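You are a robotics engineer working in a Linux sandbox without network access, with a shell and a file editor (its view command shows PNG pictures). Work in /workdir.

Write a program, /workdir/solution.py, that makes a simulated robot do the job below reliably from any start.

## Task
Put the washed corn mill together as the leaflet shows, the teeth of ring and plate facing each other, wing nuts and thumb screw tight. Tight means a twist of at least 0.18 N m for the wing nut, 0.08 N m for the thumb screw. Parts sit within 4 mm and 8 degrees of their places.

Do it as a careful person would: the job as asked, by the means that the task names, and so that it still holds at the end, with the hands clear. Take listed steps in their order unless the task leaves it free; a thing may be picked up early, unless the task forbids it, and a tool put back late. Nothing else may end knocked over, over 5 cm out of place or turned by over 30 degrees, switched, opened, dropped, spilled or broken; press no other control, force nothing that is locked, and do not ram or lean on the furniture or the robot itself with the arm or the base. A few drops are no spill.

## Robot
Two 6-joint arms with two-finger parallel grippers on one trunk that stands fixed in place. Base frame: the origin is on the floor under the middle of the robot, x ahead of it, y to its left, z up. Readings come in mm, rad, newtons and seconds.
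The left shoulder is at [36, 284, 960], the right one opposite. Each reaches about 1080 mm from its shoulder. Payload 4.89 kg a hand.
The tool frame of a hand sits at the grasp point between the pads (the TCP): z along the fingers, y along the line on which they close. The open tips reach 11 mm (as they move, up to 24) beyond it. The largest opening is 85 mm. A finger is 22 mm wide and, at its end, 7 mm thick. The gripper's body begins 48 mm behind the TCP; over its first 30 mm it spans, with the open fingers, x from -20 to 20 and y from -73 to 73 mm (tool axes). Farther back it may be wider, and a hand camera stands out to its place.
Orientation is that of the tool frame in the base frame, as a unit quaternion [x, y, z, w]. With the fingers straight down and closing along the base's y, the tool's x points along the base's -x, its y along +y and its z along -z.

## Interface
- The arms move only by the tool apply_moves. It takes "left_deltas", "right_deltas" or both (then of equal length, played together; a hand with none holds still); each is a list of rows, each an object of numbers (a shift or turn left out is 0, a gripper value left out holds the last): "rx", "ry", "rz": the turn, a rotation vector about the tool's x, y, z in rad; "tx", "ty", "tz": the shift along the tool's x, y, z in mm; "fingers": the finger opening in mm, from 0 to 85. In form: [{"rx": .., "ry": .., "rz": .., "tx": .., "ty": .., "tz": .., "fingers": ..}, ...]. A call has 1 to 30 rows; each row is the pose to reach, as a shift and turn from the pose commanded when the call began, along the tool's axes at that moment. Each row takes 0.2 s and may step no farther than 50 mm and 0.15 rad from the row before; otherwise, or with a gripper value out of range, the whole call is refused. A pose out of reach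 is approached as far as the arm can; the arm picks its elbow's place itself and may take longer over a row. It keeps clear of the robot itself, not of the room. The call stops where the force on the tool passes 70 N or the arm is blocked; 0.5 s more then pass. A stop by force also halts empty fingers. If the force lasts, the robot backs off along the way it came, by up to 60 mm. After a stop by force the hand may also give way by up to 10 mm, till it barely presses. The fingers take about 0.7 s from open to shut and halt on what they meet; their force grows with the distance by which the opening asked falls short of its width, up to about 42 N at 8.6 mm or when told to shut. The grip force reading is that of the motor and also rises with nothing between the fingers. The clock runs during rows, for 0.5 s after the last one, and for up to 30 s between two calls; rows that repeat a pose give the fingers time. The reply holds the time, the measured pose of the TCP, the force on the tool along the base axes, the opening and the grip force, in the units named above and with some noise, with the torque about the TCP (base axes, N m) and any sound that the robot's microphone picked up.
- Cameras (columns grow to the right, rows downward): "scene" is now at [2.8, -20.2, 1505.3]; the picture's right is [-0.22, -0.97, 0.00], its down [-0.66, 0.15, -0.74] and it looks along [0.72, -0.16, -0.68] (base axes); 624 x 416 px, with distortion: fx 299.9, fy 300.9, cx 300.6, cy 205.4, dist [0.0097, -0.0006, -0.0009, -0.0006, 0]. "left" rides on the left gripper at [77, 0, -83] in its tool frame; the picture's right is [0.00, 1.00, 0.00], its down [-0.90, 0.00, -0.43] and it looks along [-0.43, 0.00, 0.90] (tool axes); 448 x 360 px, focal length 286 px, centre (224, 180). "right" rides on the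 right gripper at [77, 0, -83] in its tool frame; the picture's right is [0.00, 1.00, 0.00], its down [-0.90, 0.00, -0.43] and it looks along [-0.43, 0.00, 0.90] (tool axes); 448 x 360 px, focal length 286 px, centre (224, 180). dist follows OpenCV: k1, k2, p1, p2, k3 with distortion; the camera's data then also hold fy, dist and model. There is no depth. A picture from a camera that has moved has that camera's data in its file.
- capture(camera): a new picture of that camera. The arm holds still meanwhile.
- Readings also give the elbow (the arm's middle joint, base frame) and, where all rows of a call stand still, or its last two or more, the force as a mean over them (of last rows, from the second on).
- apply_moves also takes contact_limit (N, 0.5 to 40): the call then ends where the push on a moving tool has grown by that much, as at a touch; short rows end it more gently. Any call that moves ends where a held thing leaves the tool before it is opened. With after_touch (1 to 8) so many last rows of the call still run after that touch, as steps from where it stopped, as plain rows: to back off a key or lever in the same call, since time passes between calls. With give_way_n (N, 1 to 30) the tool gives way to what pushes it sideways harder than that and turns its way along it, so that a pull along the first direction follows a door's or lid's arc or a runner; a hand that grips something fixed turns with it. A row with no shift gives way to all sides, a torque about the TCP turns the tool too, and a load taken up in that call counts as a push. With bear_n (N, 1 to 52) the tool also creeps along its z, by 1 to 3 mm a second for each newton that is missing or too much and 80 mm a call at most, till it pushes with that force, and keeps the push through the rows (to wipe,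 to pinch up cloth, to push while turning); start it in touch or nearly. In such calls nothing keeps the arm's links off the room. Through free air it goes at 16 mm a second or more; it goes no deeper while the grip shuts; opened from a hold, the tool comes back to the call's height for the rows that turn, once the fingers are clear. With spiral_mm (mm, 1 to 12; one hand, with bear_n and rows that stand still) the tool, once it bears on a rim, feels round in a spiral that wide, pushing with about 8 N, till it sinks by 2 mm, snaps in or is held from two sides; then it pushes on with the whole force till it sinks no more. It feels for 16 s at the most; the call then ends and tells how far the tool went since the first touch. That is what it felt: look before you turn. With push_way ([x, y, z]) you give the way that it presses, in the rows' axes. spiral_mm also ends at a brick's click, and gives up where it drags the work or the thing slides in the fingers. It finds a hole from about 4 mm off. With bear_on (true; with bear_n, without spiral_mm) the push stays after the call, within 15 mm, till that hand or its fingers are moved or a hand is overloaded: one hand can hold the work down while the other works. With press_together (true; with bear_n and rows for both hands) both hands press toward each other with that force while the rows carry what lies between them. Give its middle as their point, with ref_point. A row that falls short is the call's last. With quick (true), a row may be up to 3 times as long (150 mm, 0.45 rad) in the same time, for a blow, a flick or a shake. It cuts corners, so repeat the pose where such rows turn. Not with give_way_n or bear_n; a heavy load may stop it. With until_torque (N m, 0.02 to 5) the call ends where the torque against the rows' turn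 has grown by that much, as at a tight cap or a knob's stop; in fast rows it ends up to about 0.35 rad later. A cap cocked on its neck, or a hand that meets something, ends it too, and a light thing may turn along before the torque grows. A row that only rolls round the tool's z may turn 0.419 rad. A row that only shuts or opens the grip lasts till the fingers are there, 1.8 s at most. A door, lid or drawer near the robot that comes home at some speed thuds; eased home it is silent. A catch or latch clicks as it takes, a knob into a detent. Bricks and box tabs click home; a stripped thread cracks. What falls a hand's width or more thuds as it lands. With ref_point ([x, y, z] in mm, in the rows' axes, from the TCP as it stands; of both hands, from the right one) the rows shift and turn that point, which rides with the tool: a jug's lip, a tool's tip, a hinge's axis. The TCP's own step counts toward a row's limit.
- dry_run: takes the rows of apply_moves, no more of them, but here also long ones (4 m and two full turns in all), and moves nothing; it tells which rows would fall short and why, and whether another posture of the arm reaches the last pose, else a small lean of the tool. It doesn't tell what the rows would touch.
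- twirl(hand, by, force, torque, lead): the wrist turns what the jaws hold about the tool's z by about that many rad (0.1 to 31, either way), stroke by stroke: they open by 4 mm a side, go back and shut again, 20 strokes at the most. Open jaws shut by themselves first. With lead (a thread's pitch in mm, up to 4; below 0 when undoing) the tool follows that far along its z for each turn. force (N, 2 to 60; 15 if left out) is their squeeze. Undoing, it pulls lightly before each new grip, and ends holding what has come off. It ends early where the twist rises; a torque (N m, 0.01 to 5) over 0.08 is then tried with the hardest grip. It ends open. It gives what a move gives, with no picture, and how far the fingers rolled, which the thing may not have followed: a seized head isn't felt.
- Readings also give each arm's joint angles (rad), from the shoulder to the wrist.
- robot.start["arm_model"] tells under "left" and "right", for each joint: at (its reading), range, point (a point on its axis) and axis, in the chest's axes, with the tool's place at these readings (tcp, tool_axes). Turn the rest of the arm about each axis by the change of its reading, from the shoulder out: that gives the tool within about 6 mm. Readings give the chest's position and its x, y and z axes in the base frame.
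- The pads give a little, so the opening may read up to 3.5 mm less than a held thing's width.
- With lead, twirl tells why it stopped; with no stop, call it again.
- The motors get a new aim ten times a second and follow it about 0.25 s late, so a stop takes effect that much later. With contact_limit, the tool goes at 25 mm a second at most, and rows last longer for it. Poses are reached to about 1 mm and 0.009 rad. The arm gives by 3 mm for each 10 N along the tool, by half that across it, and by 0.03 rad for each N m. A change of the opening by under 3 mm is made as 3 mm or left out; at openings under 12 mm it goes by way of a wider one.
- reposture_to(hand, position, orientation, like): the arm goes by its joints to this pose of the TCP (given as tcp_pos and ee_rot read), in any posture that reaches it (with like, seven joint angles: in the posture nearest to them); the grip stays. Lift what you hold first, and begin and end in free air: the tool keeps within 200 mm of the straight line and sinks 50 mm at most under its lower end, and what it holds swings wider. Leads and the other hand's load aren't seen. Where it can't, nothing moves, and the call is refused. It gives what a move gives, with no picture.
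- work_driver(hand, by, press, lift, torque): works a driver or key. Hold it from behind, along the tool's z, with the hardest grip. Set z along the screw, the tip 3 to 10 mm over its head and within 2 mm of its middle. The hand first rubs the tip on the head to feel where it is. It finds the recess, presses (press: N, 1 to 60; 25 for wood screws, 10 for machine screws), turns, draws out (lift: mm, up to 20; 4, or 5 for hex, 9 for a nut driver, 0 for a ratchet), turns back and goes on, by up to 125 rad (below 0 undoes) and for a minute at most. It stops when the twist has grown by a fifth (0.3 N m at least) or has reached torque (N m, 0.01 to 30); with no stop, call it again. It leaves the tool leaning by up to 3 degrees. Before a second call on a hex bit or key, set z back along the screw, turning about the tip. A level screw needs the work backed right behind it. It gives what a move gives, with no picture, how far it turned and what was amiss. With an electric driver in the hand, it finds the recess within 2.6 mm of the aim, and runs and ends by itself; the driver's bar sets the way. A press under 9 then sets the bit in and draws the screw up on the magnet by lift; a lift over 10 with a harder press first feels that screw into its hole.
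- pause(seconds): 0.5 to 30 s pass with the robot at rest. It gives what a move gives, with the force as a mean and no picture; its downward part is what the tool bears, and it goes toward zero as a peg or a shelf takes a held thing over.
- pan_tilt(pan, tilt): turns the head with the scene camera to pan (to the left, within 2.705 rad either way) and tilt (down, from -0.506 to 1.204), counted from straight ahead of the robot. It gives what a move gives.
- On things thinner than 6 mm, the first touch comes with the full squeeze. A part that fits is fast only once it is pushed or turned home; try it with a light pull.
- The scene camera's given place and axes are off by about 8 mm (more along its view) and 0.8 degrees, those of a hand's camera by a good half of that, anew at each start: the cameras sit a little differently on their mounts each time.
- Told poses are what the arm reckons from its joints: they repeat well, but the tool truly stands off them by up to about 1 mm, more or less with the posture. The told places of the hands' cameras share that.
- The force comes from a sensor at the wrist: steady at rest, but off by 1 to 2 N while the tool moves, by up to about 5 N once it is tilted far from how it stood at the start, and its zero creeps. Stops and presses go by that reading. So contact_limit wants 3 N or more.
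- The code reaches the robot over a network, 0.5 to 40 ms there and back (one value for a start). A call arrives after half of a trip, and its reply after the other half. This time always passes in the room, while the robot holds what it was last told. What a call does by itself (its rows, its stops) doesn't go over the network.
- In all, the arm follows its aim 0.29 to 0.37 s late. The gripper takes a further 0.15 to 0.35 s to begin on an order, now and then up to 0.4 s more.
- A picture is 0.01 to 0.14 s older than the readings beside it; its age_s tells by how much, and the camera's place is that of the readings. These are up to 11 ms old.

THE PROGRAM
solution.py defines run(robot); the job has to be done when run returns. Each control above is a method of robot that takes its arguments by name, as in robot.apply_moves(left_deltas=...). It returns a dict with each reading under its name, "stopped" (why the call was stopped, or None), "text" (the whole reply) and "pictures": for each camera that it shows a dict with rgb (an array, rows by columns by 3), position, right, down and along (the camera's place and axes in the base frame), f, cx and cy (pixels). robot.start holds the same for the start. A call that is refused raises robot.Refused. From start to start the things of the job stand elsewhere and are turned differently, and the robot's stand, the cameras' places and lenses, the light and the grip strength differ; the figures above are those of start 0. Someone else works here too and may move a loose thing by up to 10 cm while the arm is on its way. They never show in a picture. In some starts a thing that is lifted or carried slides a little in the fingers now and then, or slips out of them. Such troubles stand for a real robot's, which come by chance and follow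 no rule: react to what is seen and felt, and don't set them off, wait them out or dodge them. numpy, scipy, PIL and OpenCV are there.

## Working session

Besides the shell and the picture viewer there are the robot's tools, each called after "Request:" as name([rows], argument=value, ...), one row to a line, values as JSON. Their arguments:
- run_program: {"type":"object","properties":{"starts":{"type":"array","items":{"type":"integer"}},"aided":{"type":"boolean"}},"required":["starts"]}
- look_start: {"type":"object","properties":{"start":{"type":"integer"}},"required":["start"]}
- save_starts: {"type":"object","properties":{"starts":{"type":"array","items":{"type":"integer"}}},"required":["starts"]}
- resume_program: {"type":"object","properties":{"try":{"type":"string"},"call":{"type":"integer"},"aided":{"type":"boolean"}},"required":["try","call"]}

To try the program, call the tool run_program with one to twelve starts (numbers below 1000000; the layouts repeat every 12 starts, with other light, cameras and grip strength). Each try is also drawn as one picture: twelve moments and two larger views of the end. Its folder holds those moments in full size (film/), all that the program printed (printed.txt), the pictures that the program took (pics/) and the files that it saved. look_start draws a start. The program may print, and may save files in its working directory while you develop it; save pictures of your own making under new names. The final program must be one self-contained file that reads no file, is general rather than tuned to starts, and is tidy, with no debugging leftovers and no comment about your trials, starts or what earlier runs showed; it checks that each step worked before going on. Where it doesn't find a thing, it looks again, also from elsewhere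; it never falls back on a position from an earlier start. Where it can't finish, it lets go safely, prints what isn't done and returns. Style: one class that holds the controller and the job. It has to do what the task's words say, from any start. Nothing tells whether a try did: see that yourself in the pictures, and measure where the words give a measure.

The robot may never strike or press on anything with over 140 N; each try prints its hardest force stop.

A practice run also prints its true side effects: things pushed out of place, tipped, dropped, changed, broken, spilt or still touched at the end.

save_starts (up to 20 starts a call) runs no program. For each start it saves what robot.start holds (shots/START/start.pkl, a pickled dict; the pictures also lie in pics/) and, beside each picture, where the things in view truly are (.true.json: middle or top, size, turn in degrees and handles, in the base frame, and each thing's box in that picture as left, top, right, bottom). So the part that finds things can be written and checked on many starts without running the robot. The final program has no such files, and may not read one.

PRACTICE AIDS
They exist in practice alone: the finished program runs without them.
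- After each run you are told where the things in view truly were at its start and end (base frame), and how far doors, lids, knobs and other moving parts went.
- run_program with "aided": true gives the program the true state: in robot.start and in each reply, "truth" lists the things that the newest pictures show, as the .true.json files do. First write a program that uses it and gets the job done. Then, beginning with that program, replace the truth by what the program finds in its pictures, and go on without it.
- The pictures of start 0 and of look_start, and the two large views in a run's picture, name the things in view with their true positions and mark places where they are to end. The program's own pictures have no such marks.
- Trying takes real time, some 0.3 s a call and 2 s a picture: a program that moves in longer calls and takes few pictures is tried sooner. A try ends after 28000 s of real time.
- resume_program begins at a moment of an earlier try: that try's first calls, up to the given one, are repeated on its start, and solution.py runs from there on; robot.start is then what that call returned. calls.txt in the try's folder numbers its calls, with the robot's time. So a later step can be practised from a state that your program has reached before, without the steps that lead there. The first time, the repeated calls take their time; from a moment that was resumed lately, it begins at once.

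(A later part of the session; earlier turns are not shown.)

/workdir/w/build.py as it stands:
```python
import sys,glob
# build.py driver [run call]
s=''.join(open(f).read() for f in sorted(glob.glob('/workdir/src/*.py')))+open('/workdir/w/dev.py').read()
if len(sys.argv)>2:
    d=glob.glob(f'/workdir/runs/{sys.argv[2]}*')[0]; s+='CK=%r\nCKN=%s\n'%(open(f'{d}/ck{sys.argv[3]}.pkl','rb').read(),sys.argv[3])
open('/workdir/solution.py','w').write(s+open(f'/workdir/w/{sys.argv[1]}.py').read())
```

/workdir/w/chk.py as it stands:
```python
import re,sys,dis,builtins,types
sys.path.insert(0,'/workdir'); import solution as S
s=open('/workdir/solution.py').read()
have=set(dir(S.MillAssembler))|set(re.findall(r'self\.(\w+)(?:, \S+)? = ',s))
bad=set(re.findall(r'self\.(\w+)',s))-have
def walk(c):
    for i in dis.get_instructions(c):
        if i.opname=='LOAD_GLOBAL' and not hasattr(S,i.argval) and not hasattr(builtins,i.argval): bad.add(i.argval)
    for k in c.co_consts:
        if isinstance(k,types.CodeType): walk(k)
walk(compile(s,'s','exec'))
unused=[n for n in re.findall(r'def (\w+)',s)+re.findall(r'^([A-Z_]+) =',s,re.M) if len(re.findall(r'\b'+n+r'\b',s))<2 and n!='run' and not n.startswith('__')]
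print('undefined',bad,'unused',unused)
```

```bash
cd /workdir && cat src/e_motion.py src/f_looking.py
```

```text
class Setback(Exception):
    """A step did not come out as it should."""


class Slip(Setback):
    """A part has slipped in the fingers, or out of them."""


class MillAssembler:
    """Moves the arms, finds the parts and puts them together."""

    def __init__(self, robot):
        self.robot = robot
        self.state = dict(robot.start)
        self.random = np.random.default_rng(0)
        self.aim = {hand: self.tool(hand) for hand in HANDS}
        self.told_mount = {hand: inverse(self.tool(hand))
                           @ make_view(robot.start["pictures"][hand]).pose for hand in HANDS}
        self.mount = dict(self.told_mount)
        self.hands = []
        self.parts = leaflet_steps()
        self.doubted = []
        self.hold = None
        self.bench = None
        self.room = None
        self.cloud = None
        self.tall_things = None

    # ------------------------------------------------------------------------------- readings

    def tool(self, hand):
        return pose(Rotation.from_quat(self.state[hand + "_ee_rot"]).as_matrix(),
                    self.state[hand + "_tcp_pos"])

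    def joints(self, hand):
        return np.delete(self.state[hand + "_joint angles"], 2)

    def side(self, hand):
        return 1 if self.joints(hand)[4] > 0 else -1

    def opening(self, hand):
        return float(np.clip(self.state[hand + "_gripper_width"], 0, OPEN + 0.5))

    def force(self, hand):
        return np.array(self.state[hand + "_contact_force"], float)

    def torque(self, hand):
        return np.array(self.state[hand + "_ft_torque"], float)

    # ------------------------------------------------------------------------------ clearance

    def room_distance(self, points):
        frames, low, high = self.room
        frames = frames @ inverse(self.bench)
        local = points @ frames[:, :3, :3].transpose(0, 2, 1) + frames[:, None, :3, 3]
        return box_distance(local, low[:, None], high[:, None]).min(axis=0)

    def arm_is_clear(self, hand, tool, chain, margin=15.0):
        balls = ARM_BLEND @ chain
        ends = apply(tool, [(0, 0, 0), (0, 45, -55), (0, -45, -55), (77, 0, -95)])
        if gap_to(OPEN_HAND, (balls[LONG_LINKS] - tool[:3, 3]) @ tool[:3, :3]) < 68:
            return False
        others = (FOLDED_ARMS[other(hand)] if self.bench is not None
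                  else arm_points(other(hand), self.joints(other(hand))))
        if norm(np.vstack([balls, ends])[:, None] - others).min() < 190:
            return False
        if box_distance(np.vstack([balls[11:], ends])[:, None], *TRUNK).min() < 90:
            return False
        if self.bench is None:
            return True
        return bool(np.all(self.room_distance(balls) > ARM_RADII + 12)
                    and np.all(self.cloud.query(balls, distance_upper_bound=110)[0] > ARM_RADII + margin))

    def points_clearance(self, points, enough):
        return min(enough, self.room_distance(points).min(),
                   self.cloud.query(points, distance_upper_bound=enough)[0].min())

    def nearest_to_hand(self, tool, boxes, enough):
        """The hand's distance from the room and the things, up to what is enough, and the point
        of a thing that is so near, if any."""
        low, high = boxes
        least, culprit = min(enough, self.room_distance(apply(tool, corners_of(low, high))).min()), None
        middles, radii = apply(tool, (low + high) / 2), norm(high - low) / 2 + enough
        near = self.cloud.query(middles, distance_upper_bound=radii.max())[0] < radii
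        for box in np.nonzero(near)[0]:
            if least < 0:
                break
            points = self.cloud.data[self.cloud.query_ball_point(middles[box], radii[box])]
            gaps = box_distance((points - tool[:3, 3]) @ tool[:3, :3], low[box], high[box])
            if gaps.min() < least:
                least, culprit = gaps.min(), points[gaps.argmin()]
        return least, culprit

    def hand_clearance(self, tool, boxes, enough):
        return self.nearest_to_hand(tool, boxes, enough)[0]

    def may_travel(self, hand, joints, opening, load=None, margin=TRAVEL_MARGIN):
        """Whether a posture lies in free air. The load is given as points in the tool frame."""
        tool, chain = arm_chain(hand, joints)
        if not self.arm_is_clear(hand, tool, chain):
            return False
        if self.bench is None:
            return True
        boxes = hand_boxes(opening, opening)
        lowest = (TRAVEL_HEIGHT if load is None else CARRY_HEIGHT) + margin - TRAVEL_MARGIN
        if apply(tool, corners_of(*boxes))[:, 2].min() < lowest:
            return False
        if load is not None:
            points = apply(tool, load)
            if points[:, 2].min() < lowest or self.points_clearance(points, margin) < margin:
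                return False
        return self.hand_clearance(tool, boxes, margin) >= margin

    # ---------------------------------------------------------------------------------- moves

    def send(self, hand, tools, fingers=None, **options):
        """Plays tool poses as rows. Tells whether the hand got to the last one."""
        for first in range(0, len(tools), 30):
            rows = [dict(zip(("tx", "ty", "tz", "rx", "ry", "rz"),
                             six_of(inverse(self.aim[hand]) @ tool).round(5).tolist()))
                    for tool in tools[first:first + 30]]
            if fingers is not None:
                rows[0]["fingers"] = float(np.clip(fingers, 0, OPEN))
            self.state = self.robot.apply_moves(**{hand + "_deltas": rows}, **options)
            if self.state["stopped"] or any(words in self.state["text"] for words in ("out of reach", "leant")):
                self.aim[hand] = self.aim_after_stop(hand, tools[first:first + 30])
                return False
            self.aim[hand] = tools[first + len(rows) - 1]
        if apart(self.aim[hand], self.tool(hand)) > 8:
            self.aim[hand] = self.tool(hand)
            return False
        return True

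    def aim_after_stop(self, hand, tools):
        """After a touch the commanded pose lies on the rows' line, else it is the measured one."""
        tool = self.tool(hand)
        if "on the row's line" not in self.state["text"]:
            return tool
        aim = min(polyline([self.aim[hand]] + tools, 0.2), key=lambda there: apart(there, tool))
        return aim if apart(aim, tool) < 8 else tool

    def follow(self, hand, waypoints, step=20.0, **options):
        """Moves the tool in straight lines."""
        return self.send(hand, polyline([self.aim[hand]] + waypoints, step), **options)

    def set_fingers(self, hand, opening):
        self.send(hand, [self.aim[hand]], fingers=opening)

    def load(self, hand):
        """Points of the part that a hand holds, in its tool frame."""
        if self.hold is None or self.hold.hand != hand:
            return None
        return apply(self.hold.held, self.hold.part.kind.coarse)

    def leg_is_clear(self, hand, start, goal):
        opening, load = self.opening(hand), self.load(hand)
        for a, b in itertools.pairwise(legs(start, goal)):
            count = int(np.abs(b - a) @ JOINT_LEVER / 25) + 2
            for share in self.random.permutation(np.linspace(0, 1, count)[1:]):
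                if not self.may_travel(hand, a + share * (b - a), opening, load):
                    return False
        return True

    def route(self, hand, start, goal):
        """Postures from start to goal with clear legs between them, grown from both ends."""
        if self.leg_is_clear(hand, start, goal):
            return [start, goal]
        trees = [[start]], [[goal]]
        for attempt in range(500):
            grown, facing = trees[attempt % 2], trees[1 - attempt % 2]
            path = grown[self.random.integers(len(grown))]
            via = path[-1] + self.random.normal(size=6) * (0.1 + attempt / 400) / JOINT_WEIGHT ** 0.5
            via[1:3] += (FOLDED[1:3] - via[1:3]) * self.random.uniform(0, 0.5)
            via = np.clip(via, JOINT_LOW, JOINT_HIGH)
            if abs(via[4]) < 0.3 or not self.leg_is_clear(hand, path[-1], via):
                continue
            grown.append(path + [via])
            nearest = min(facing, key=lambda p: effort(p[-1], via))
            if self.leg_is_clear(hand, nearest[-1], via):
                whole = grown[-1] + nearest[::-1]
                return self.shortened(hand, whole[::-1] if attempt % 2 else whole)
        return None

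    def shortened(self, hand, path):
        for skip in range(len(path) - 1, 1, -1):
            if self.leg_is_clear(hand, path[0], path[skip]):
                return path[:1] + self.shortened(hand, path[skip:])
        return path if len(path) < 3 else path[:1] + self.shortened(hand, path[1:])

    def risk(self, tools, load):
        """For each tool pose: how bad it would be if the load fell from there."""
        middle = (load.min(axis=0) + load.max(axis=0)) / 2
        points = np.array(tools)[:, :3] @ np.r_[middle, 1]
        local = apply(inverse(self.bench), points)
        beside = self.tall_things.query(points[:, :2])[0] - min(norm(load - middle).max(), 50)
        astray = np.maximum(box_distance(local[:, :2], *SAFE_AREA), 0)
        return (local[:, 2] / 130) ** 2 + np.clip(4 - beside / 5, 0, 6) + np.minimum(astray / 30, 6) ** 2

    def made_safer(self, hand, path, load):
        """Bends a loaded arm's path toward where a fall would do little harm."""
        def risk(postures):
            return sum(30 + np.abs(b - a) @ JOINT_LEVER * self.risk(
                [arm_chain(hand, joints)[0] for joints in np.linspace(a, b, 7)], load).mean()
                for leg in itertools.pairwise(postures) for a, b in itertools.pairwise(legs(*leg)))

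        least = risk(path)
        for _ in range(300):
            first = self.random.integers(len(path) - 1)
            last = min(first + self.random.integers(1, 4), len(path) - 1)
            near = self.random.dirichlet(np.ones(last + 1 - first)) @ path[first:last + 1]
            tool = shift(self.random.normal(size=3) * (90, 60, 40)) @ arm_chain(hand, near)[0]
            via = joints_for(hand, tool, 1 if near[4] > 0 else -1)
            if via is None or abs(via[4]) < 0.3:
                continue
            trial = path[:first + 1] + [via] + path[last:]
            if (risk(trial) < least and self.leg_is_clear(hand, path[first], via)
                    and self.leg_is_clear(hand, via, path[last])):
                path, least = trial, risk(trial)
        return path

    def travel(self, hand, goal):
        """Takes the arm to a posture through free air. Tells whether it got there."""
        load = self.load(hand)
        for _ in range(3):
            path = self.route(hand, self.joints(hand), goal)
            if path is None:
                print("  no route", self.joints(hand), goal, [self.may_travel(hand, j, self.opening(hand), self.load(hand)) for j in (self.joints(hand), goal)])  #DBG
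                return False
            if load is not None:
                path = self.made_safer(hand, path, load)
            tools = [tool for leg in itertools.pairwise(path) for a, b in itertools.pairwise(legs(*leg))
                     for tool in sweep(hand, a, b, 44 if load is None else 28)]
            if self.send(hand, line(self.aim[hand], tools[0], 48, 0.145) + tools[1:] + tools[-1:]):
                self.aim[hand] = tools[-1] @ small_move(0.5 * six_of(inverse(tools[-1]) @ self.tool(hand)))
                return True
            if self.state["stopped"]:
                return False
        return False

    # -------------------------------------------------------------------------------- looking

    def picture(self, hand):
        data = self.robot.capture(camera=hand)["pictures"][hand]
        view = make_view(data)
        view.hand, view.opening = hand, self.opening(hand)
        view.tool = view.pose @ inverse(self.told_mount[hand])
        view.mount = self.mount[hand]
        view.pose = view.tool @ view.mount
        return view

    def viewpoint(self, hand, target, toward, distance, slack, size):
        """A clear posture in which the hand's camera sees a point from about a direction. Farther
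        from the point than the size, nothing stands in the line of sight."""
        here, found = self.joints(hand), []
        for attempt in range(400):
            stray = self.random.normal(size=3) * slack * attempt / 800
            line_of_sight = -unit(toward + stray)
            camera = frame(line_of_sight, unit(self.random.normal(size=3)),
                           target - distance * line_of_sight) @ turn(-0.1 * X)
            between = target - np.arange(size + 20, distance, 10)[:, None] * line_of_sight
            if np.any(self.cloud.query(between, distance_upper_bound=16)[0] < 16):
                continue
            for side in (1, -1):
                joints = joints_for(hand, camera @ inverse(CAMERA_MOUNT), side)
                if joints is not None:
                    cost = effort(here, joints) + 8 * angle_between(toward, -line_of_sight)
                    found.append((cost, joints))
        for _, joints in sorted(found, key=lambda item: item[0])[:150]:
            if self.may_travel(hand, joints, OPEN, margin=TRAVEL_MARGIN + 5):
                return joints
        return None

    def look(self, hand, target, toward, distance, slack=0.35, size=999.0):
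        """A picture of a point from about a direction, or None if the hand cannot get there."""
        joints = self.viewpoint(hand, target, toward, distance, slack, size)
        if joints is None:
            return None
        self.take_turn(hand)
        if not self.travel(hand, joints):
            return None
        if self.opening(hand) < OPEN - 5:
            self.set_fingers(hand, OPEN)
        return self.picture(hand)

    def nearest_hands(self, point, hands):
        return sorted(hands, key=lambda hand: norm(apply(MIRROR[hand], ARM_BASE) - point))

    def take_turn(self, hand):
        """Folds the other arm away so that this one has the table to itself."""
        if effort(self.joints(other(hand)), FOLDED) > 0.2 and not self.travel(other(hand), FOLDED):
            raise Setback(f"the {other(hand)} arm cannot get out of the way")

    def placed(self, *without):
        """The solids on the bench with their poses."""
        return [(MILL, self.bench), (STANDS, self.bench)] + [
            (part.kind.shape, part.pose) for part in self.parts
            if part.pose is not None and all(part is not gone for gone in without)]

    def map_obstacles(self, *without):
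        points = np.vstack([apply(where, skin(shape)) for shape, where in self.placed(*without)])
        self.cloud = cKDTree(points)
        self.tall_things = cKDTree(thin_out(points[points[:, 2] > self.bench[2, 3] + 25][::5, :2], 4))

    def find_mill(self):
        """Finds the bench with the head camera and confirms it with a hand camera."""
        for hand in HANDS:
            self.travel(hand, FOLDED)
            self.set_fingers(hand, OPEN)
        pan = self.state["head pan, tilt"][0]
        for glance in (0, 0.5, -0.5, 1.0, -1.0):
            self.state = self.robot.pan_tilt(pan=pan + glance, tilt=0.7)
            scene = make_view(self.robot.capture(camera="scene")["pictures"]["scene"])
            score, self.bench = find_bench(scene)
            if score < 0.25:
                continue
            self.room = room_boxes(find_leaflet([scene], self.bench))
            self.map_obstacles()
            target = apply(self.bench, (-110, 0, 0))
            hand = self.nearest_hands(target, HANDS)[0]
            view = self.look(hand, target, self.bench[:3, :3] @ direction(2.6, 0.3), 430)
            if view is not None:
                score, self.bench = find_bench(view)
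                if score > 0.25:
                    self.map_obstacles()
                    return view
            self.travel(hand, FOLDED)
        raise Setback("the mill is nowhere to be seen")

    def calibrate(self, views, spreads):
        """Fits the bench and the mounts of the hand cameras to pictures of the mill."""
        def mount(x, hand):
            return self.told_mount[hand] @ small_move(x[6 + 6 * HANDS.index(hand):][:6])

        def place(x, view):
            return inverse(view.tool @ mount(x, view.hand)) @ level @ small_move(x[:6])

        level = pose(spin(2, turn_of(self.bench)[2]), (*self.bench[:2, 3], TABLE_TOP))
        start = np.concatenate([six_of(inverse(level) @ self.bench)] + [
            six_of(inverse(self.told_mount[hand]) @ self.mount[hand]) for hand in HANDS])
        sightings = [(view, shape, partial(place, view=view), ())
                     for view in views for shape in (MILL, STANDS)]
        x = fit_edges(sightings, [10, 10, 1, 1e-4, 1e-4, 0.02] + [3, 3, 6, 0.01, 0.01, 0.01] * 2,
                      spreads, start)
        self.bench = level @ small_move(x[:6])
        self.mount = {hand: mount(x, hand) for hand in HANDS}
        for view in views:
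            view.mount = self.mount[view.hand]
            view.pose = view.tool @ view.mount

    def study_mill(self, hand, views):
        """Looks at the mill from all round to calibrate a hand's camera; adds to the views."""
        target, side = apply(self.bench, (0, -20, 120)), 1 if hand == "left" else -1
        for azimuth, lean in ((30, 15), (65, 55), (5, 62), (-50, 50)):
            toward = self.bench[:3, :3] @ direction(np.pi - side * azimuth * DEG, lean * DEG)
            view = self.look(hand, target, toward, 250)
            if view is not None:
                views.append(view)
        own = [view for view in views if view.hand == hand]
        if len(own) >= 3:
            self.calibrate(views, (8, 6, 4, 3, 2, 1.5, 1, 0.7, 0.7))
            self.map_obstacles()
            print(hand, np.array([support(MILL, self.bench, [v]) for v in own]), six_of(self.bench), six_of(inverse(self.told_mount[hand]) @ self.mount[hand]) * [1, 1, 1, 57, 57, 57])  #DBG
            if support(MILL, self.bench, own) > 0.3:
                self.hands.append(hand)

    def scan(self, targets, toward=Z):
        """Pictures from above of points of the bench, each by the nearest hand."""
        views = []
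        for hand in sorted(self.hands, key=lambda hand: -effort(self.joints(hand), FOLDED)):
            views += [self.look(hand, target, toward, 310, slack=0.6)
                      for target in apply(self.bench, targets)
                      if self.nearest_hands(target, self.hands)[0] == hand]
        return [view for view in views if view is not None]

    def get_bearings(self):
        views = [self.find_mill()]
        for hand in self.nearest_hands(self.bench[:3, 3], HANDS):
            self.study_mill(hand, views)
        if not self.hands:
            raise Setback("no hand camera shows the mill clearly")
        self.room = room_boxes(find_leaflet(views, self.bench))
        self.find_in(views + self.scan(SCAN_POINTS))

    def sort_out(self, views, without=None):
        """Prepares views for a search by masking what is known."""
        for view in views:
            read_paints(view, self.bench, self.room)
            mask_known(view, self.placed(without)[2:])

    def candidates(self, kind, views):
        """Likenesses and poses of what may be a part, from the usual ways to lie to the odd ones."""
        if kind.name in STANDS_HOLD:
            where = self.bench @ STANDS_HOLD[kind.name]
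            yield recognise(kind, apply(where, kind.shape.middle), views, self.bench, self.placed()[:2], 0, [where])
        floor = apply(self.bench, grid_of(*WORK_AREA, [min(kind.shape.radius, 50) * 0.4]))
        spots = likely_spots(kind, views, floor, {"brass": 5, "steel": 4}.get(kind.paint, 3))
        found = sorted((recognise(kind, spot, views, self.bench, self.placed()[:1]) for spot in spots),
                       key=by_score)
        while found and found[-1][0] > PLAINLY_LIKE:
            yield found.pop()
        aloft = apply(self.bench, grid_of(*ON_THE_MILL))
        held_up = np.isfinite(self.cloud.query(aloft, distance_upper_bound=kind.shape.radius)[0])
        found += [recognise_tumbled(kind, spot, views, self.bench, self.neighbours(None, spot))
                  for spot in spots[:3] + likely_spots(kind, views, aloft, 2 * (len(views) > 1), held_up)]
        yield from sorted(found, key=by_score, reverse=True)

    def find_in(self, views, least=LIKE_ENOUGH):
        """Looks in pictures for all parts whose place is not known."""
        self.sort_out(views)
        missing = [part for part in self.parts if part.pose is None and views]
        for part in sorted(missing, key=lambda part: SEARCH_ORDER.index(part.kind.name)):
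            tried = []  #DBG
            for score, where in self.candidates(part.kind, views):
                tried.append(score)  #DBG
                if score > least:
                    middle = apply(where, part.kind.shape.middle)
                    score -= 0.08 * sum(norm(middle - spot) < 30 for spot in part.dead_ends[-4:])
                if score > least and self.better_match(part, score, where, views) is None:
                    part.pose = where
                    for view in views:
                        view.free &= ~cover(view, bodies(part.kind.shape, where), 2)
                    break
            print("found", part.kind.name, np.array(tried), err(self, part.kind, part.pose))  #DBG

    def lookalikes(self, part):
        """The other small, loose parts with a part's paint."""
        return [rival for rival in self.parts if rival is not part and not rival.fitted
                and rival.kind.paint == part.kind.paint and rival.kind.shape.radius < 40]

    def better_match(self, part, score, where, views):
        """A part of another kind that is more like the thing that was taken for this one."""
        spot = apply(where, part.kind.shape.middle)
        rivals = {rival.kind.name: rival for rival in self.lookalikes(part) if rival.kind is not part.kind}
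        for rival in rivals.values():
            if recognise(rival.kind, spot, views, self.bench, self.placed()[:1])[0] > score:
                print("  rather", rival.kind.name, "than", part.kind.name, round(score, 2))  #DBG
                return rival
        return None

    def look_with_any(self, target, toward, distance, **options):
        views = (self.look(hand, target, toward, distance, **options)
                 for hand in self.nearest_hands(target, self.hands))
        return next(([view] for view in views if view is not None), [])

    def search(self, part):
        """Scans the bench for a part, outward from where it was and round the mill, then again from
        other sides. A faint likeness counts only when a whole scan has shown nothing better."""
        near = 0 * Z if part.last_seen is None else apply(inverse(self.bench), part.last_seen) * (1, 1, 0)
        targets = [near] + sorted(SCAN_POINTS, key=lambda point: norm(point - near))
        for toward in (Z, direction(2.0, 0.6), direction(-2.0, 0.6)):
            views = []
            for first in range(0, len(targets), 2):
                views += self.scan(targets[first:first + 2], self.bench[:3, :3] @ toward)
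                for azimuth, lean in ROUND_THE_MILL if first == 2 else ():
                    aside = self.bench[:3, :3] @ direction(azimuth * DEG, lean * DEG)
                    views += self.look_with_any(apply(self.bench, (0, -20, 60)) + 40 * aside, aside, 300, slack=0.8)
                self.find_in(views, LIKE_ENOUGH if first + 2 >= len(targets) else PLAINLY_LIKE)
                if part.pose is not None:
                    return
        raise Setback(f"the {part.kind.name} is nowhere to be seen")

    def close_views(self, part):
        """Two near pictures of a part from different sides."""
        kind, middle = part.kind, apply(part.pose, part.kind.shape.middle)
        upright = abs(part.pose[2, 2]) > 0.9
        axis = self.bench[:3, 0] if upright else part.pose[:3, 2]
        azimuth = np.arctan2(axis[1], axis[0]) + np.pi / 2 * (upright or not kind.teeth)
        views, lean = [], 0.7 if kind.teeth else 0.5
        for round_, lean in [(0, lean), (180, lean)] + [(round_, 1.05) for round_ in (90, 0, 45, 180, 270)]:
            views += self.look_with_any(middle, direction(azimuth + round_ * DEG, lean), 235,
                                        slack=1.2, size=kind.shape.radius)
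            if len(views) == 2:
                break
        return views

    def neighbours(self, part, point, reach=90):
        return [(shape, where) for shape, where in self.placed(part)
                if norm(apply(where, shape.middle) - point) < shape.radius + reach]

    def examine(self, part):
        """Measures a loose part's pose from close by, and searches for it if it is gone."""
        kind = part.kind
        for _ in range(4):
            if part.pose is None:
                self.map_obstacles()
                self.search(part)
            if self.is_near_seat(part):
                return
            spot = part.last_seen = apply(part.pose, kind.shape.middle)
            self.map_obstacles()
            views, blockers = self.close_views(part), self.neighbours(part, spot)
            self.sort_out(views, part)
            score, where = recognise(kind, spot, views, self.bench, blockers, 3, [part.pose])
            if where is not None:
                tumbled = recognise_tumbled(kind, spot, views, self.bench, blockers, [where])
                print("  tumbled", round(score, 2), round(tumbled[0], 2), round(difference(kind, where, tumbled[1])))  #DBG
                score, where = tumbled if tumbled[0] > 1.06 * score else (score, where)
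            print("examined", kind.name, len(views), round(score, 2), err(self, kind, where))  #DBG
            [show(view, [(kind.shape, where)]) for view in views if where is not None]  #DBG
            part.dead_ends.append(spot)
            part.pose = where if score > LIKE_ENOUGH else None
            if part.pose is not None and self.better_match(part, score, where, views):
                for mistaken in [part] + self.lookalikes(part):
                    mistaken.pose = None
            if part.pose is None:
                self.find_in(views, PLAINLY_LIKE)
            elif norm(apply(where, kind.shape.middle) - spot) < 25:
                grounded = set_on_floor(kind, where, self.bench)
                part.pose, part.dead_ends = grounded if abs(grounded - where)[2, 3] < 3 else where, []
                return
        raise Setback(f"the {kind.name} cannot be made out")

    def inspect(self, part):
        """Measures a part that is near its seat, and notes whether it sits there."""
        shape, (seat, out) = part.kind.shape, self.seat_of(part)
        self.map_obstacles()
        views = self.close_views(part)
        if not views:
            raise Setback(f"no camera gets a look at the {part.kind.name}")
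        blockers = self.neighbours(part, part.pose[:3, 3])
        for view in views:
            view.pose = inverse(self.drift(view, [(shape, part.pose)])) @ view.pose
        usual = support(MILL, self.bench, views, self.placed()[1:])
        for view in views:
            note_known(view, blockers)
        expected = tally(shape, part.pose, views, blockers)[1]

        def rate(where):
            sunk = max(-(where - seat)[:3, 3] @ out - 1.5, 0)
            return support(shape, where, views, blockers, 0.8 * expected) - 0.1 * sunk

        fits = [fit_pose(shape, start, views, [2] * 3 + [1.5 / shape.radius] * 3, (3, 2, 1.2, 0.8), blockers)
                for start in self.likely_poses(part)]
        shown, where = max(((rate(fit) - 0.04 * (fit is not fits[0]), fit) for fit in fits), key=by_score)
        first = shown  #DBG
        if part.fell:
            askew, there = settle(part.kind, [where], views, blockers, rate, 16)
            shown, where = max((shown, where), (askew - 0.08, there), key=by_score)
        print("  inspect", len(views), round(first, 2), round(shown, 2), "mill", round(usual, 2), (where - seat)[:3, 3] @ self.bench[:3, :3], turn_of(where @ inverse(nearest_alike(part, seat, where))) / DEG, err(self, part.kind, where))  #DBG
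        for view in views:  #DBG
            show(view, [(shape, where)], blockers)  #DBG
        off = (where - seat)[:3, 3]
        tilt = norm(turn_of(where @ inverse(nearest_alike(part, seat, where))))
        part.pose = where if shown > (0.66 if part.fell else 0.6) * usual else None
        part.fitted = (part.pose is not None and norm(off - (off @ out) * out) < 3.5 and tilt < 8 * DEG
                       and off @ out < (3 if part.tight else part.guided - 1))

    def likely_poses(self, part):
        """Where a part may be that was left near its seat."""
        seat, out = self.seat_of(part)
        seated = nearest_alike(part, seat, part.pose)
        poses = [part.pose] + [shift(along * out) @ seated for along in (0, 4, 8)]
        if part.kind.name == "ring":
            poses += [shift(along * out - RING_DROP * Z) @ seated for along in (8, 13, 19, 25, 31, 37)]
        return [where @ turn(angle * DEG * Z) for where in poses for angle in range(0, 180 if part.thread else 1, 30)]
```

```bash
cd /workdir && python w/build.py t4 && python w/chk.py && cat src/g_planning.py src/i_threads.py
```

```text
undefined {'CKN'} unused ['true_world']

    # ------------------------------------------------------------------------------- planning

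    def seat_of(self, part):
        """A part's seat and the direction out of it."""
        base = self.bench if part.on is None else part.on.pose
        return base @ part.seat, base[:3, :3] @ part.out

    def is_near_seat(self, part):
        if part.pose is None or part.on is not None and not part.on.fitted:
            return False
        seat, out = self.seat_of(part)
        off = (part.pose - seat)[:3, 3]
        aside = norm(off - (off @ out) * out)
        return (aside < max(17, 0.3 * part.kind.shape.radius) and -10 < off @ out < part.clear - 5
                and norm(turn_of(part.pose @ inverse(nearest_alike(part, seat, part.pose)))) < 40 * DEG)

    def source_site(self, part):
        """The site where a part is now."""
        if not self.is_near_seat(part):
            return self.lying_site(part.kind, part.pose)
        seat, out = self.seat_of(part)
        left_to_go = part.clear - (part.pose - seat)[:3, 3] @ out
        if part.kind.name == "auger":
            out = part.pose[:3, 2]
        return site_for(part.kind, alike(part.kind, part.pose), left_to_go * out)

    def seat_site(self, part):
        seat, out = self.seat_of(part)
        site = site_for(part.kind, alike(part.kind, seat, part.thread is not None), part.clear * out,
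                        (52 if part.thread else 100) * DEG)
        site.gaps[part.kind.rough[site.grasp_of]] = 0
        return site

    def lying_site(self, kind, where):
        """The site where a part lies. Where it lies low, the finger tips should be down as well."""
        floor = apply(where, kind.shape.corners)[:, 2].min()
        out = (18 if floor < TABLE_TOP + 30 else 26) * Z - 1.5 * self.bench[:3, 0]
        if kind.name == "crank" and difference(kind, where, self.bench @ STANDS_HOLD["crank"]) < 30:
            out = -38 * self.bench[:3, 1]
        if not lies_low(kind, where):
            return site_for(kind, alike(kind, where), out, floor=self.bench[2, 3])
        poses = [there for axes in ([0], [0, 2]) for there in alike(kind, self.levelled(kind, where, axes))]
        site = site_for(kind, poses, out, floor=self.bench[2, 3])
        site.costs[:, self.bench[2, 3] + site.gaps > floor + 4] += 1.5
        site.gaps[(2 * site.pose_of >= len(poses)) != kind.rough[site.grasp_of]] = 0
        return site

    def levelled(self, kind, where, axes):
        """A nut or screw that lies askew is taken as if some of its axes were level, and it lay a
        little off the table."""
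        for axis in axes:
            where = turn(swing(where[:3, axis], where[:3, axis] * (1, 1, 0)), apply(where, 6 * Z)) @ where
        return shift(1.5 * Z) @ set_on_floor(kind, where, self.bench)

    def posture_at(self, hand, side, tool):
        joints = joints_for(hand, tool, side)
        clear = joints is not None and self.arm_is_clear(hand, *arm_chain(hand, joints), margin=4)
        return joints if clear else None

    def ways_out(self, hand, side, tool, opening, least, load=None, left=None, leads=(), widening=0.0):
        """Pairs of tool poses that lead from a pose into free air, with a load or away from a part
        that is left there (both as points in the tool frame). Leads are further shifts to begin
        with. The hand keeps the least distance, and more by the widening's share of its way."""
        boxes = hand_boxes(opening, opening)

        def posture(offset):
            there = shift(offset) @ tool
            joints = self.posture_at(hand, side, there)
            more = widening * min(norm(offset), 80)
            if joints is None or self.hand_clearance(there, boxes, least + more) < least + more:
                return None
            room = min(1 + 0.15 * norm(offset), 4) + more / 2
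            if load is not None and self.points_clearance(apply(there, load), room) < room:
                return None
            if left is not None and gap_to(boxes, left - offset @ tool[:3, :3]) < 1.5:
                return None
            return joints

        homeward = unit((apply(MIRROR[hand], ARM_BASE) - tool[:3, 3]) * (1, 1, 0))
        back, start = -tool[:3, 2], joints_for(hand, tool, side)
        level = unit(back * (1, 1, 0) + 0.01 * homeward)
        up = Z + 0.2 * homeward * (start is None or start[2] < 0.7)
        sideways = [way * np.cross(Z, homeward) + 10 * homeward + 8 * Z for way in (110, -110)]
        for first in [0 * Z, 30 * back, *leads, 80 * back, 60 * unit(homeward + Z),
                      60 * level + 8 * Z, 130 * level + 16 * Z, 170 * level + 20 * Z, *sideways]:
            count = int(norm(first) / 8)
            if any(posture(first * (n + 1) / count) is None for n in range(count)):
                continue
            for rise in np.r_[0:40:8, 40:260:16]:
                joints = posture(first + rise * up)
                if joints is None:
                    break
                if self.may_travel(hand, joints, opening, load, TRAVEL_MARGIN + 5) and (
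                        left is None
                        or gap_to(boxes, left - (first + rise * up) @ tool[:3, :3]) > TRAVEL_MARGIN + 5):
                    yield [shift(first) @ tool, shift(first + rise * up) @ tool]
                    break

    def any_way_out(self, *where, **what):
        return next(self.ways_out(*where, **what), None)

    def best_way_out(self, hand, side, tool, opening, least, load=None, left=None, leads=()):
        """The way out that leaves the most room and, with a load, has the least risk; or None."""
        def risk(way):
            risks = self.risk(polyline([tool] + way, 8), load)
            return risks.sum() + 5 * risks[-1]

        if load is not None:
            leads = [*leads] + [length * self.bench[:3, :3] @ direction(azimuth * DEG, 72 * DEG)
                                for azimuth in (0, 90, 135, 180, 225, 270) for length in (45, 85)]
        for widening in (0.09, 0.04, 0.0):
            ways = self.ways_out(hand, side, tool, opening, least, load, left, leads, widening)
            way = next(ways, None) if load is None else min(ways, key=risk, default=None)
            if way is not None:
                return way
        return None

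    def measure_gap(self, site, entry):
        """Finds the room round the hand at an entry. What is nearest also bounds similar entries."""
        grasp = site.kind.grasps[site.grasp_of[entry]]
        boxes = hand_boxes(grasp.grip.width, grasp.grip.width + ROOM_TO_OPEN)
        gap, culprit = self.nearest_to_hand(site.poses[site.pose_of[entry]] @ grasp.tool, boxes, AMPLE_GAP)
        if culprit is not None and gap < site.gaps[entry] - 0.3:
            others = similar_entries(site, entry, [-HAND_LENGTH * Z], 170)
            others = others[(site.gaps[others] >= LEAST_GAP)
                            & (site.kind.widths[site.grasp_of[others]] == grasp.grip.width)]
            local = np.einsum("ij,ijk->ik", culprit - site.tools[others, :, 3], site.tools[others, :, :3])
            site.gaps[others] = np.minimum(site.gaps[others], box_distance(local[:, None], *boxes).min(axis=1))
        site.gaps[entry] = gap
        site.measured.add(entry)

    def check_visit(self, site, index):
        """Notes a visit in its site if the arm can come and go, or else rules out all like it."""
        hand, entry, side = HANDS[index[0]], index[1], SIDES[index[2]]
        grasp, where = site.kind.grasps[site.grasp_of[entry]], site.poses[site.pose_of[entry]]
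        tool, boxes = where @ grasp.tool, hand_boxes(grasp.grip.width, grasp.grip.width)
        visit = SimpleNamespace(hand=hand, side=side, grasp=grasp, tool=tool, pose=where, out=site.out,
                                least=min(float(site.gaps[entry]), 3.0) - 0.3,
                                points=apply(grasp.held, site.kind.coarse))
        visit.clearance = site.gaps[entry]  #DBG
        freeing = [tool] + line(tool, shift(site.out) @ tool, 10)
        if any(self.posture_at(hand, side, there) is None for there in freeing):
            site.costs[index[0], similar_entries(site, entry, [-HAND_LENGTH * Z], 12), index[2]] = np.inf
        elif (any(self.hand_clearance(there, boxes, visit.least) < visit.least for there in freeing)
              or not self.find_ways(visit, self.any_way_out)):
            site.costs[index[0], similar_entries(site, entry, [-120 * Z, 60 * Y], 12), index[2]] = np.inf
        else:
            site.visits[index] = visit

    def find_ways(self, visit, way_out):
        """Notes in a visit its ways into free air, with and without the part. Tells if it has both."""
        freed, width = shift(visit.out) @ visit.tool, visit.grasp.grip.width
        way_out = partial(way_out, visit.hand, visit.side, least=visit.least)
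        loaded = way_out(freed, width, load=visit.points, leads=[25 * unit(visit.out)])
        visit.loaded = loaded and [freed] + loaded
        visit.empty = loaded and way_out(visit.tool, width + ROOM_TO_OPEN, left=visit.points)
        return bool(visit.empty)

    def grasp_costs(self, kind, hands):
        return kind.costs + np.float32([[0 if hand in hands else np.inf] for hand in HANDS])

    def plan_carry(self, source, target, hands=None, limit=np.inf):
        """The cheapest pair of visits, with one hand and one grasp, to two sites."""
        kind, checks = source.kind, 0
        for step in itertools.count():
            if step % 100 == 0:
                total = self.grasp_costs(kind, hands or self.hands) + least_costs(source) + least_costs(target)
            hand, grasp = divmod(int(total.argmin()), len(kind.grasps))
            if not total[hand, grasp] < limit or checks > 3000:
                return None
            if not is_sound(kind, kind.grasps[grasp]):
                total[:, grasp] = kind.costs[grasp] = np.inf
                continue
            (put_cost, put), (take_cost, take) = (best_entry(site, hand, grasp) for site in (target, source))
            bound, total[hand, grasp] = total[hand, grasp], kind.costs[grasp] + put_cost + take_cost
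            if total[hand, grasp] > bound + 0.1:
                continue
            waiting = [(site, index) for site, index in ((target, put), (source, take)) if index not in site.visits]
            if not waiting:
                return SimpleNamespace(take=source.visits[take], put=target.visits[put], cost=total[hand, grasp])
            site, index = min(waiting, key=lambda item: item[1][1] in item[0].measured)
            if index[1] in site.measured:
                self.check_visit(site, index)
                checks += 1
            else:
                self.measure_gap(site, index[1])

    def free_spots(self, count=3):
        """Places on the bare table that the hands reach well and that lie far from everything."""
        spots = grid_of(np.arange(-150, 11, 10), np.arange(-440, 311, 10), [0]).reshape(-1, 3)
        spots = apply(self.bench, spots)
        points = np.vstack([self.cloud.data] + [self.sweep_of(part) for part in self.parts
                                                if part.kind.name == "crank"])
        near, near_tall = (cKDTree(points[points[:, 2] > self.bench[2, 3] + height, :2]).query(spots[:, :2])[0]
                           for height in (0, 25))
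        far = np.max([norm(spots - apply(MIRROR[hand], ARM_BASE)) for hand in self.hands], axis=0)
        worth = np.where(near > 30, np.minimum(near, 70) + np.minimum(near_tall, 130) - 0.25 * far, -np.inf)
        chosen = []
        while len(chosen) < count and np.isfinite(worth.max()):
            chosen.append(spots[worth.argmax()])
            worth[norm(spots - chosen[-1]) < 120] = -np.inf
        return chosen

    def sweep_of(self, part):
        """Points that a part passes on its way into its seat."""
        seat, out = self.seat_of(part)
        return np.vstack([apply(seat, part.kind.coarse) + gap * out for gap in np.linspace(0, part.clear, 4)])

    def spare_site(self, kind, up, yaw, spot, lift=0.0):
        """The site where a part lies at a spot of the table, or None if it has no room there."""
        where = resting(kind, up, yaw + turn_of(self.bench)[2], spot, self.bench)
        if self.cloud.query(apply(where, kind.coarse), distance_upper_bound=9)[0].min() < 8:
            return None
        return self.lying_site(kind, shift(lift * Z) @ where)

    def stopovers(self, kind, odd_ups):
        """The ways to lay a part on a free spot of the table: for each the side that is up, a cost,
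        whether the part will tip over, a function that makes the site, and the site's least costs."""
        lies = [(up, 0.0, 7.0 * (number >= kind.handy)) for number, up in enumerate(kind.rests)]
        lies += [(up, lift, 10 + lift + 10 * min(tipping(kind, turn(swing(up, Z)), rest) for rest in kind.rests))
                 for up in odd_ups for lift in (2.0, 10.0)]
        for (rank, spot), (up, lift, cost) in itertools.product(enumerate(self.free_spots()), lies):
            for yaw in np.arange(1 if kind.round and abs(up[2]) > 0.99 else 12) * 30 * DEG:
                make = partial(self.spare_site, kind, up, yaw, spot, lift)
                site = make()
                if site is not None:
                    yield SimpleNamespace(up=up, cost=cost + 0.5 * rank, tips=lift > 0, make=make,
                                          least=least_costs(site))

    def plan_chain(self, source, target, stops):
        """The first carry of the cheapest chain from a source by way of stopovers to a target, and
        whether it ends there. Short of the target, a chain may end at a stopover.

        Nodes 0 and 1 are source and target. The carries' costs are lower bounds until planned."""
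        own, count = self.grasp_costs(source.kind, self.hands), len(stops) + 2
        least = np.array([own, own] + [stop.least for stop in stops])
        arriving = CARRY_COST + np.array([np.inf, 0] + [stop.cost for stop in stops])
        ending = np.array([np.inf, 0] + [0 if target is None else unfinished(source, stop.up) for stop in stops])
        costs, sites, plans = np.zeros((count, count)), {0: source, 1: target}, {}
        costs[[False, True] + [stop.tips or target is None for stop in stops]] = np.inf
        changed = range(count)
        for _ in range(150):
            for node in set(changed) & set(sites):
                least[node] = np.inf if sites[node] is None else least_costs(sites[node])
            for node in changed:
                mine = least[node] + self.grasp_costs(source.kind, self.hands)
                usable = np.isfinite(mine)
                bounds = (least[:, usable] + mine[usable]).min(axis=1, initial=np.inf)
                costs[node], costs[:, node] = np.maximum(costs[node], bounds), np.maximum(costs[:, node], bounds)
            totals, before = dijkstra(costs + arriving, indices=0, return_predecessors=True)
            chain = [int((totals + ending).argmin())]
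            if np.isinf((totals + ending).min()):
                break
            while chain[0] != 0:
                chain.insert(0, int(before[chain[0]]))
            waiting = [pair for pair in itertools.pairwise(chain) if pair not in plans]
            if not waiting:
                print("  chain", _, " >> ".join(tellp(plans[pair]) for pair in itertools.pairwise(chain)), chain)  #DBG
                return plans[0, chain[1]], chain[1] == 1
            changed = min(waiting, key=min)
            sites = {node: sites[node] if node in sites else stops[node - 2].make() for node in (0, 1, *changed)}
            limit = costs[changed] + 4
            plan = self.plan_carry(*(sites[node] for node in changed), limit=limit)
            if plan is None:
                costs[changed] = limit + 2
            else:
                plans[changed], costs[changed] = plan, plan.cost
        print("  no chain", _)  #DBG
        firsts = [(plan.cost + arriving[to], plan, to == 1) for (start, to), plan in plans.items() if start == 0]
        return min(firsts, key=by_score, default=(0, None, False))[1:]

    def plan_move(self, part, aside):
        """The best next carry for a part, and whether it ends at the seat."""
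        source, target = self.source_site(part), None if aside else self.seat_site(part)
        if self.plan_carry(source, source) is None:
            return None, False
        direct = target and self.plan_carry(source, target, limit=AWKWARD + 3 * (part.kind.name == "cup"))
        if direct:
            print("  plan", tellp(direct))  #DBG
            return direct, True
        return self.plan_chain(source, target, list(self.stopovers(part.kind, [part.pose[2, :3], *part.kind.brinks])))

    def hindrance(self, part):
        """The neighbour without which a hand could get at a part, if there is one. A crank that
        isn't screwed on yet may have to come off again."""
        middle = apply(part.pose, part.kind.shape.middle)
        gaps = [(norm(apply(loose.pose, loose.kind.coarse) - middle).min(), loose) for loose in self.parts
                if loose is not part and not loose.fitted and loose.pose is not None]
        near = [loose for gap, loose in sorted(gaps, key=by_score) if gap < 130]
        if part.thread and part.on and part.on.fitted and any(part is loose for loose in self.in_the_way(part.on)):
            near.append(part.on)
        for gone in [[loose] for loose in near] + [near] * (len(near) > 1):
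            self.map_obstacles(part, *gone)
            source = self.source_site(part)
            if self.plan_carry(source, source):
                return gone[0]
        return None

    def openness(self, point):
        """How well hands can get at something that lies at a point."""
        local = apply(inverse(self.bench), point)
        floors = np.transpose(FLOORS, (2, 0, 1))[..., :2]
        return (min(self.tall_things.query(point[:2])[0], 70) - 0.8 * max(local[0] + 90, 0)
                + min(np.abs(box_distance(local[:2], *floors)).min(), 35)
                - max(box_distance(local[:2], *SAFE_AREA), 0))

    def slides(self, part):
        """The shifts by which a part could slide over the table, the most useful one first."""
        points, middle = apply(part.pose, part.kind.coarse), apply(part.pose, part.kind.shape.middle)
        points = points[points[:, 2] > points[:, 2].min() + 5]
        room, found = self.points_clearance(points, 3) - 0.5, []
        for azimuth in np.arange(0, 360, 15) * DEG:
            heading = self.bench[:3, :3] @ direction(azimuth, np.pi / 2)
            run = 0
            while run < 60 and self.points_clearance(points + (run + 5) * heading, 3) > room:
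                run += 5
            for length in {run, min(run, 30)} if run >= 15 else ():
                gain = np.mean([self.openness(middle + share * length * heading) for share in (1, 1, 2)])
                found.append((gain - self.openness(middle), length * heading))
        return [slide for gain, slide in sorted(found, key=by_score, reverse=True) if gain > -15]

    def pushers(self, part):
        """Hands, wrist sides and tool poses with shut fingers down where a part lies, the most
        upright first."""
        middle = apply(part.pose, part.kind.shape.middle)
        floor, corners = apply(part.pose, part.kind.shape.corners)[:, 2].min(), corners_of(*SHUT_HAND)
        for lean, hand, swerve, roll, side in itertools.product(
                (1, 15, 30, 40, 48, 56, 62), self.hands, range(-105, 106, 15), range(4), SIDES):
            homeward = apply(MIRROR[hand], ARM_BASE) - middle
            back = direction(np.arctan2(homeward[1], homeward[0]) + swerve * DEG, lean * DEG)
            tool = frame(-back, np.cross(back, Z), middle + (tip_reach(0) - 6) * back) @ turn(roll * np.pi / 2 * Z)
            tool[2, 3] += floor + 2.5 - apply(tool, corners)[:, 2].min()
            if self.posture_at(hand, side, tool) is not None:
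                yield hand, side, tool

    def plan_push(self, part):
        """How shut fingers can push a part that no hand can grip toward the open table."""
        points, pushers = apply(part.pose, part.kind.coarse), list(self.pushers(part))
        points, radius = points[::len(points) // 150], part.kind.shape.radius
        for slide, (hand, side, tool) in itertools.product(self.slides(part), pushers):
            def touches(along):
                return gap_to(SHUT_HAND, apply(inverse(tool), points - along * unit(slide))) < 4

            def is_free(there):
                return self.hand_clearance(there, SHUT_HAND, 1) >= 1 and self.posture_at(hand, side, there) is not None

            alongs = np.arange(-radius - 40, 0, 2)
            start = shift(alongs[bisect.bisect(alongs[1:], False, key=touches)] * unit(slide)) @ tool
            end = shift(slide + 5 * unit(slide)) @ start
            if not touches(0) or not all(map(is_free, [start] + line(end, start, 8) + [end])):
                continue
            ways = [self.any_way_out(hand, side, there, 0, 0.7, left=apply(inverse(start), points))
                    for there in (start, shift(slide) @ start)]
            if all(ways):
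                print("  push", hand, side, slide, tool[:3, 2])  #DBG
                return SimpleNamespace(hand=hand, side=side, way_in=ways[0][::-1] + [start], end=end,
                                       way_out=[shift(slide) @ start] + ways[1])
        raise Setback(f"there is no way to take hold of the {part.kind.name}")

    # -------------------------------------------------------------------------------- threads

    def plan_turning(self, part):
        """A hand and a tool pose, as upright as can be, in which the fingers straddle the seated
        nut or screw and the wrist has a whole stroke before it."""
        thread, options = part.thread, []
        centre = self.seat_of(part)[0][:3, 3] + thread.high * Z
        for lean, hand, swerve in itertools.product(np.arange(0, 25, 2), self.hands, (0, 0.4, -0.4, 1, -1)):
            homeward = apply(MIRROR[hand], ARM_BASE) - centre
            back = direction(np.arctan2(homeward[1], homeward[0]) + swerve, lean * DEG)
            tool = frame(-back, Y, centre + (tip_reach(thread.fork) + thread.low - thread.high) * back)
            joints = joints_for(hand, tool)
            if joints is not None:
                unwound = joints[5] * (1 if hand == "left" else -1) - STROKE / 2
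                options.append((lean + 6 * strain(joints), hand, tool @ turn(unwound * Z)))
        boxes = hand_boxes(thread.fork, thread.fork)
        for _, hand, start in sorted(options, key=by_score):
            tools = [shift(height * Z) @ start @ turn(roll * Z) @ shift(-lift * Z)
                     for roll in np.linspace(0, STROKE, 12) for height, lift in ((0, 0), (8, OVER_THE_WINGS))]
            if all(self.posture_at(hand, 1, tool) is not None and self.hand_clearance(tool, boxes, 2) >= 2
                   for tool in tools):
                print("  turning", hand, round(np.arccos(-start[2, 2]) / DEG), joints_for(hand, start))  #DBG
                return hand, start
        raise Setback(f"no hand can turn the {part.kind.name}")

    def twist(self, hand, centre):
        """The torque with which a part on an upright thread resists being tightened."""
        return (self.torque(hand) + np.cross(self.tool(hand)[:3, 3] - centre, self.force(hand)) / 1000)[2]

    def roll(self, hand, angle, step=0.39, **options):
        """Rolls the tool round its fingers. Gives the angle by which it fell short."""
        goal, count = self.aim[hand] @ turn(angle * Z), int(abs(angle) / step) + 1
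        self.send(hand, [goal @ turn(-left * Z) for left in np.linspace(angle, 0, count + 1)[1:]], **options)
        return wrap(turn_of(inverse(self.aim[hand]) @ goal)[2] - angle / 2) + angle / 2

    def turn_firmly(self, part, hand):
        """Grips the wings and turns them bit by bit until they resist well beyond what counts as
        tight. Gives the angle turned."""
        thread, centre, angle = part.thread, part.pose[:3, 3], 0.0
        self.follow(hand, [self.aim[hand] @ shift((thread.low - thread.high) * Z)])
        at_rest = self.twist(hand, centre)
        self.set_fingers(hand, 0)
        while angle < PLAY and self.twist(hand, centre) - at_rest < 1.9 * thread.twist:
            angle += 0.04
            self.send(hand, [self.aim[hand] @ turn(0.04 * Z)] * 3)
            print("   firm", round(angle, 2), round(self.twist(hand, centre) - at_rest, 3), self.torque(hand), self.force(hand), self.opening(hand))  #DBG
        reached = self.twist(hand, centre)
        self.set_fingers(hand, thread.fork)
        part.tight = reached - self.twist(hand, centre) > 1.5 * thread.twist
        print("   released", reached - self.twist(hand, centre))  #DBG
        return angle

    def tighten(self, part):
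        """Runs a nut or screw down between loose fingers, half a turn to the stroke, and turns it
        tight."""
        thread, seat = part.thread, self.seat_of(part)[0]
        self.map_obstacles(part)
        hand, start = self.plan_turning(part)
        start = shift((part.pose - seat)[:3, 3] * (0.5, 0.5, 0)) @ start
        wings = start[:3, :3].T @ part.pose[:3, 0]
        angle, height = np.arctan2(wings[1], wings[0]) % np.pi, part.pose[2, 3] - seat[2, 3]
        over = shift(-OVER_THE_WINGS * Z)
        self.map_obstacles()
        self.set_fingers(hand, thread.fork)
        self.reach_in(hand, shift(height * Z) @ start @ turn(angle * Z) @ over)
        for _ in range(26):
            tool = shift(height * Z) @ start @ turn(angle * Z)
            self.carry(hand, [tool], step=5, contact_limit=8)
            short = self.roll(hand, STROKE - angle, 0.36 if height > 2 else 0.15, until_torque=0.7 * thread.twist)
            print("   stroke", round(height, 1), round(angle / DEG), round(short / DEG), self.force(hand), self.torque(hand), self.opening(hand))  #DBG
            turned = np.pi - angle - short
            if self.state["stopped"]:
                turned = max(turned, 0.0)
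                self.roll(hand, angle + turned - (STROKE - short))
                turned += self.turn_firmly(part, hand)
                short = STROKE - angle - turned
            angle = (angle + turned + 0.05) % np.pi - 0.05
            height = 0.0 if part.tight else max(height - thread.pitch * turned / (2 * np.pi), 0.0)
            part.pose = frame(Z, (start @ turn(angle * Z))[:3, 1], (*part.pose[:2, 3], seat[2, 3] + height))
            self.follow(hand, [self.aim[hand] @ over])
            if part.tight:
                break
            self.roll(hand, angle - (STROKE - short))
        self.get_clear(hand)
        if not part.tight:
            raise Setback(f"the {part.kind.name} does not get tight")
```

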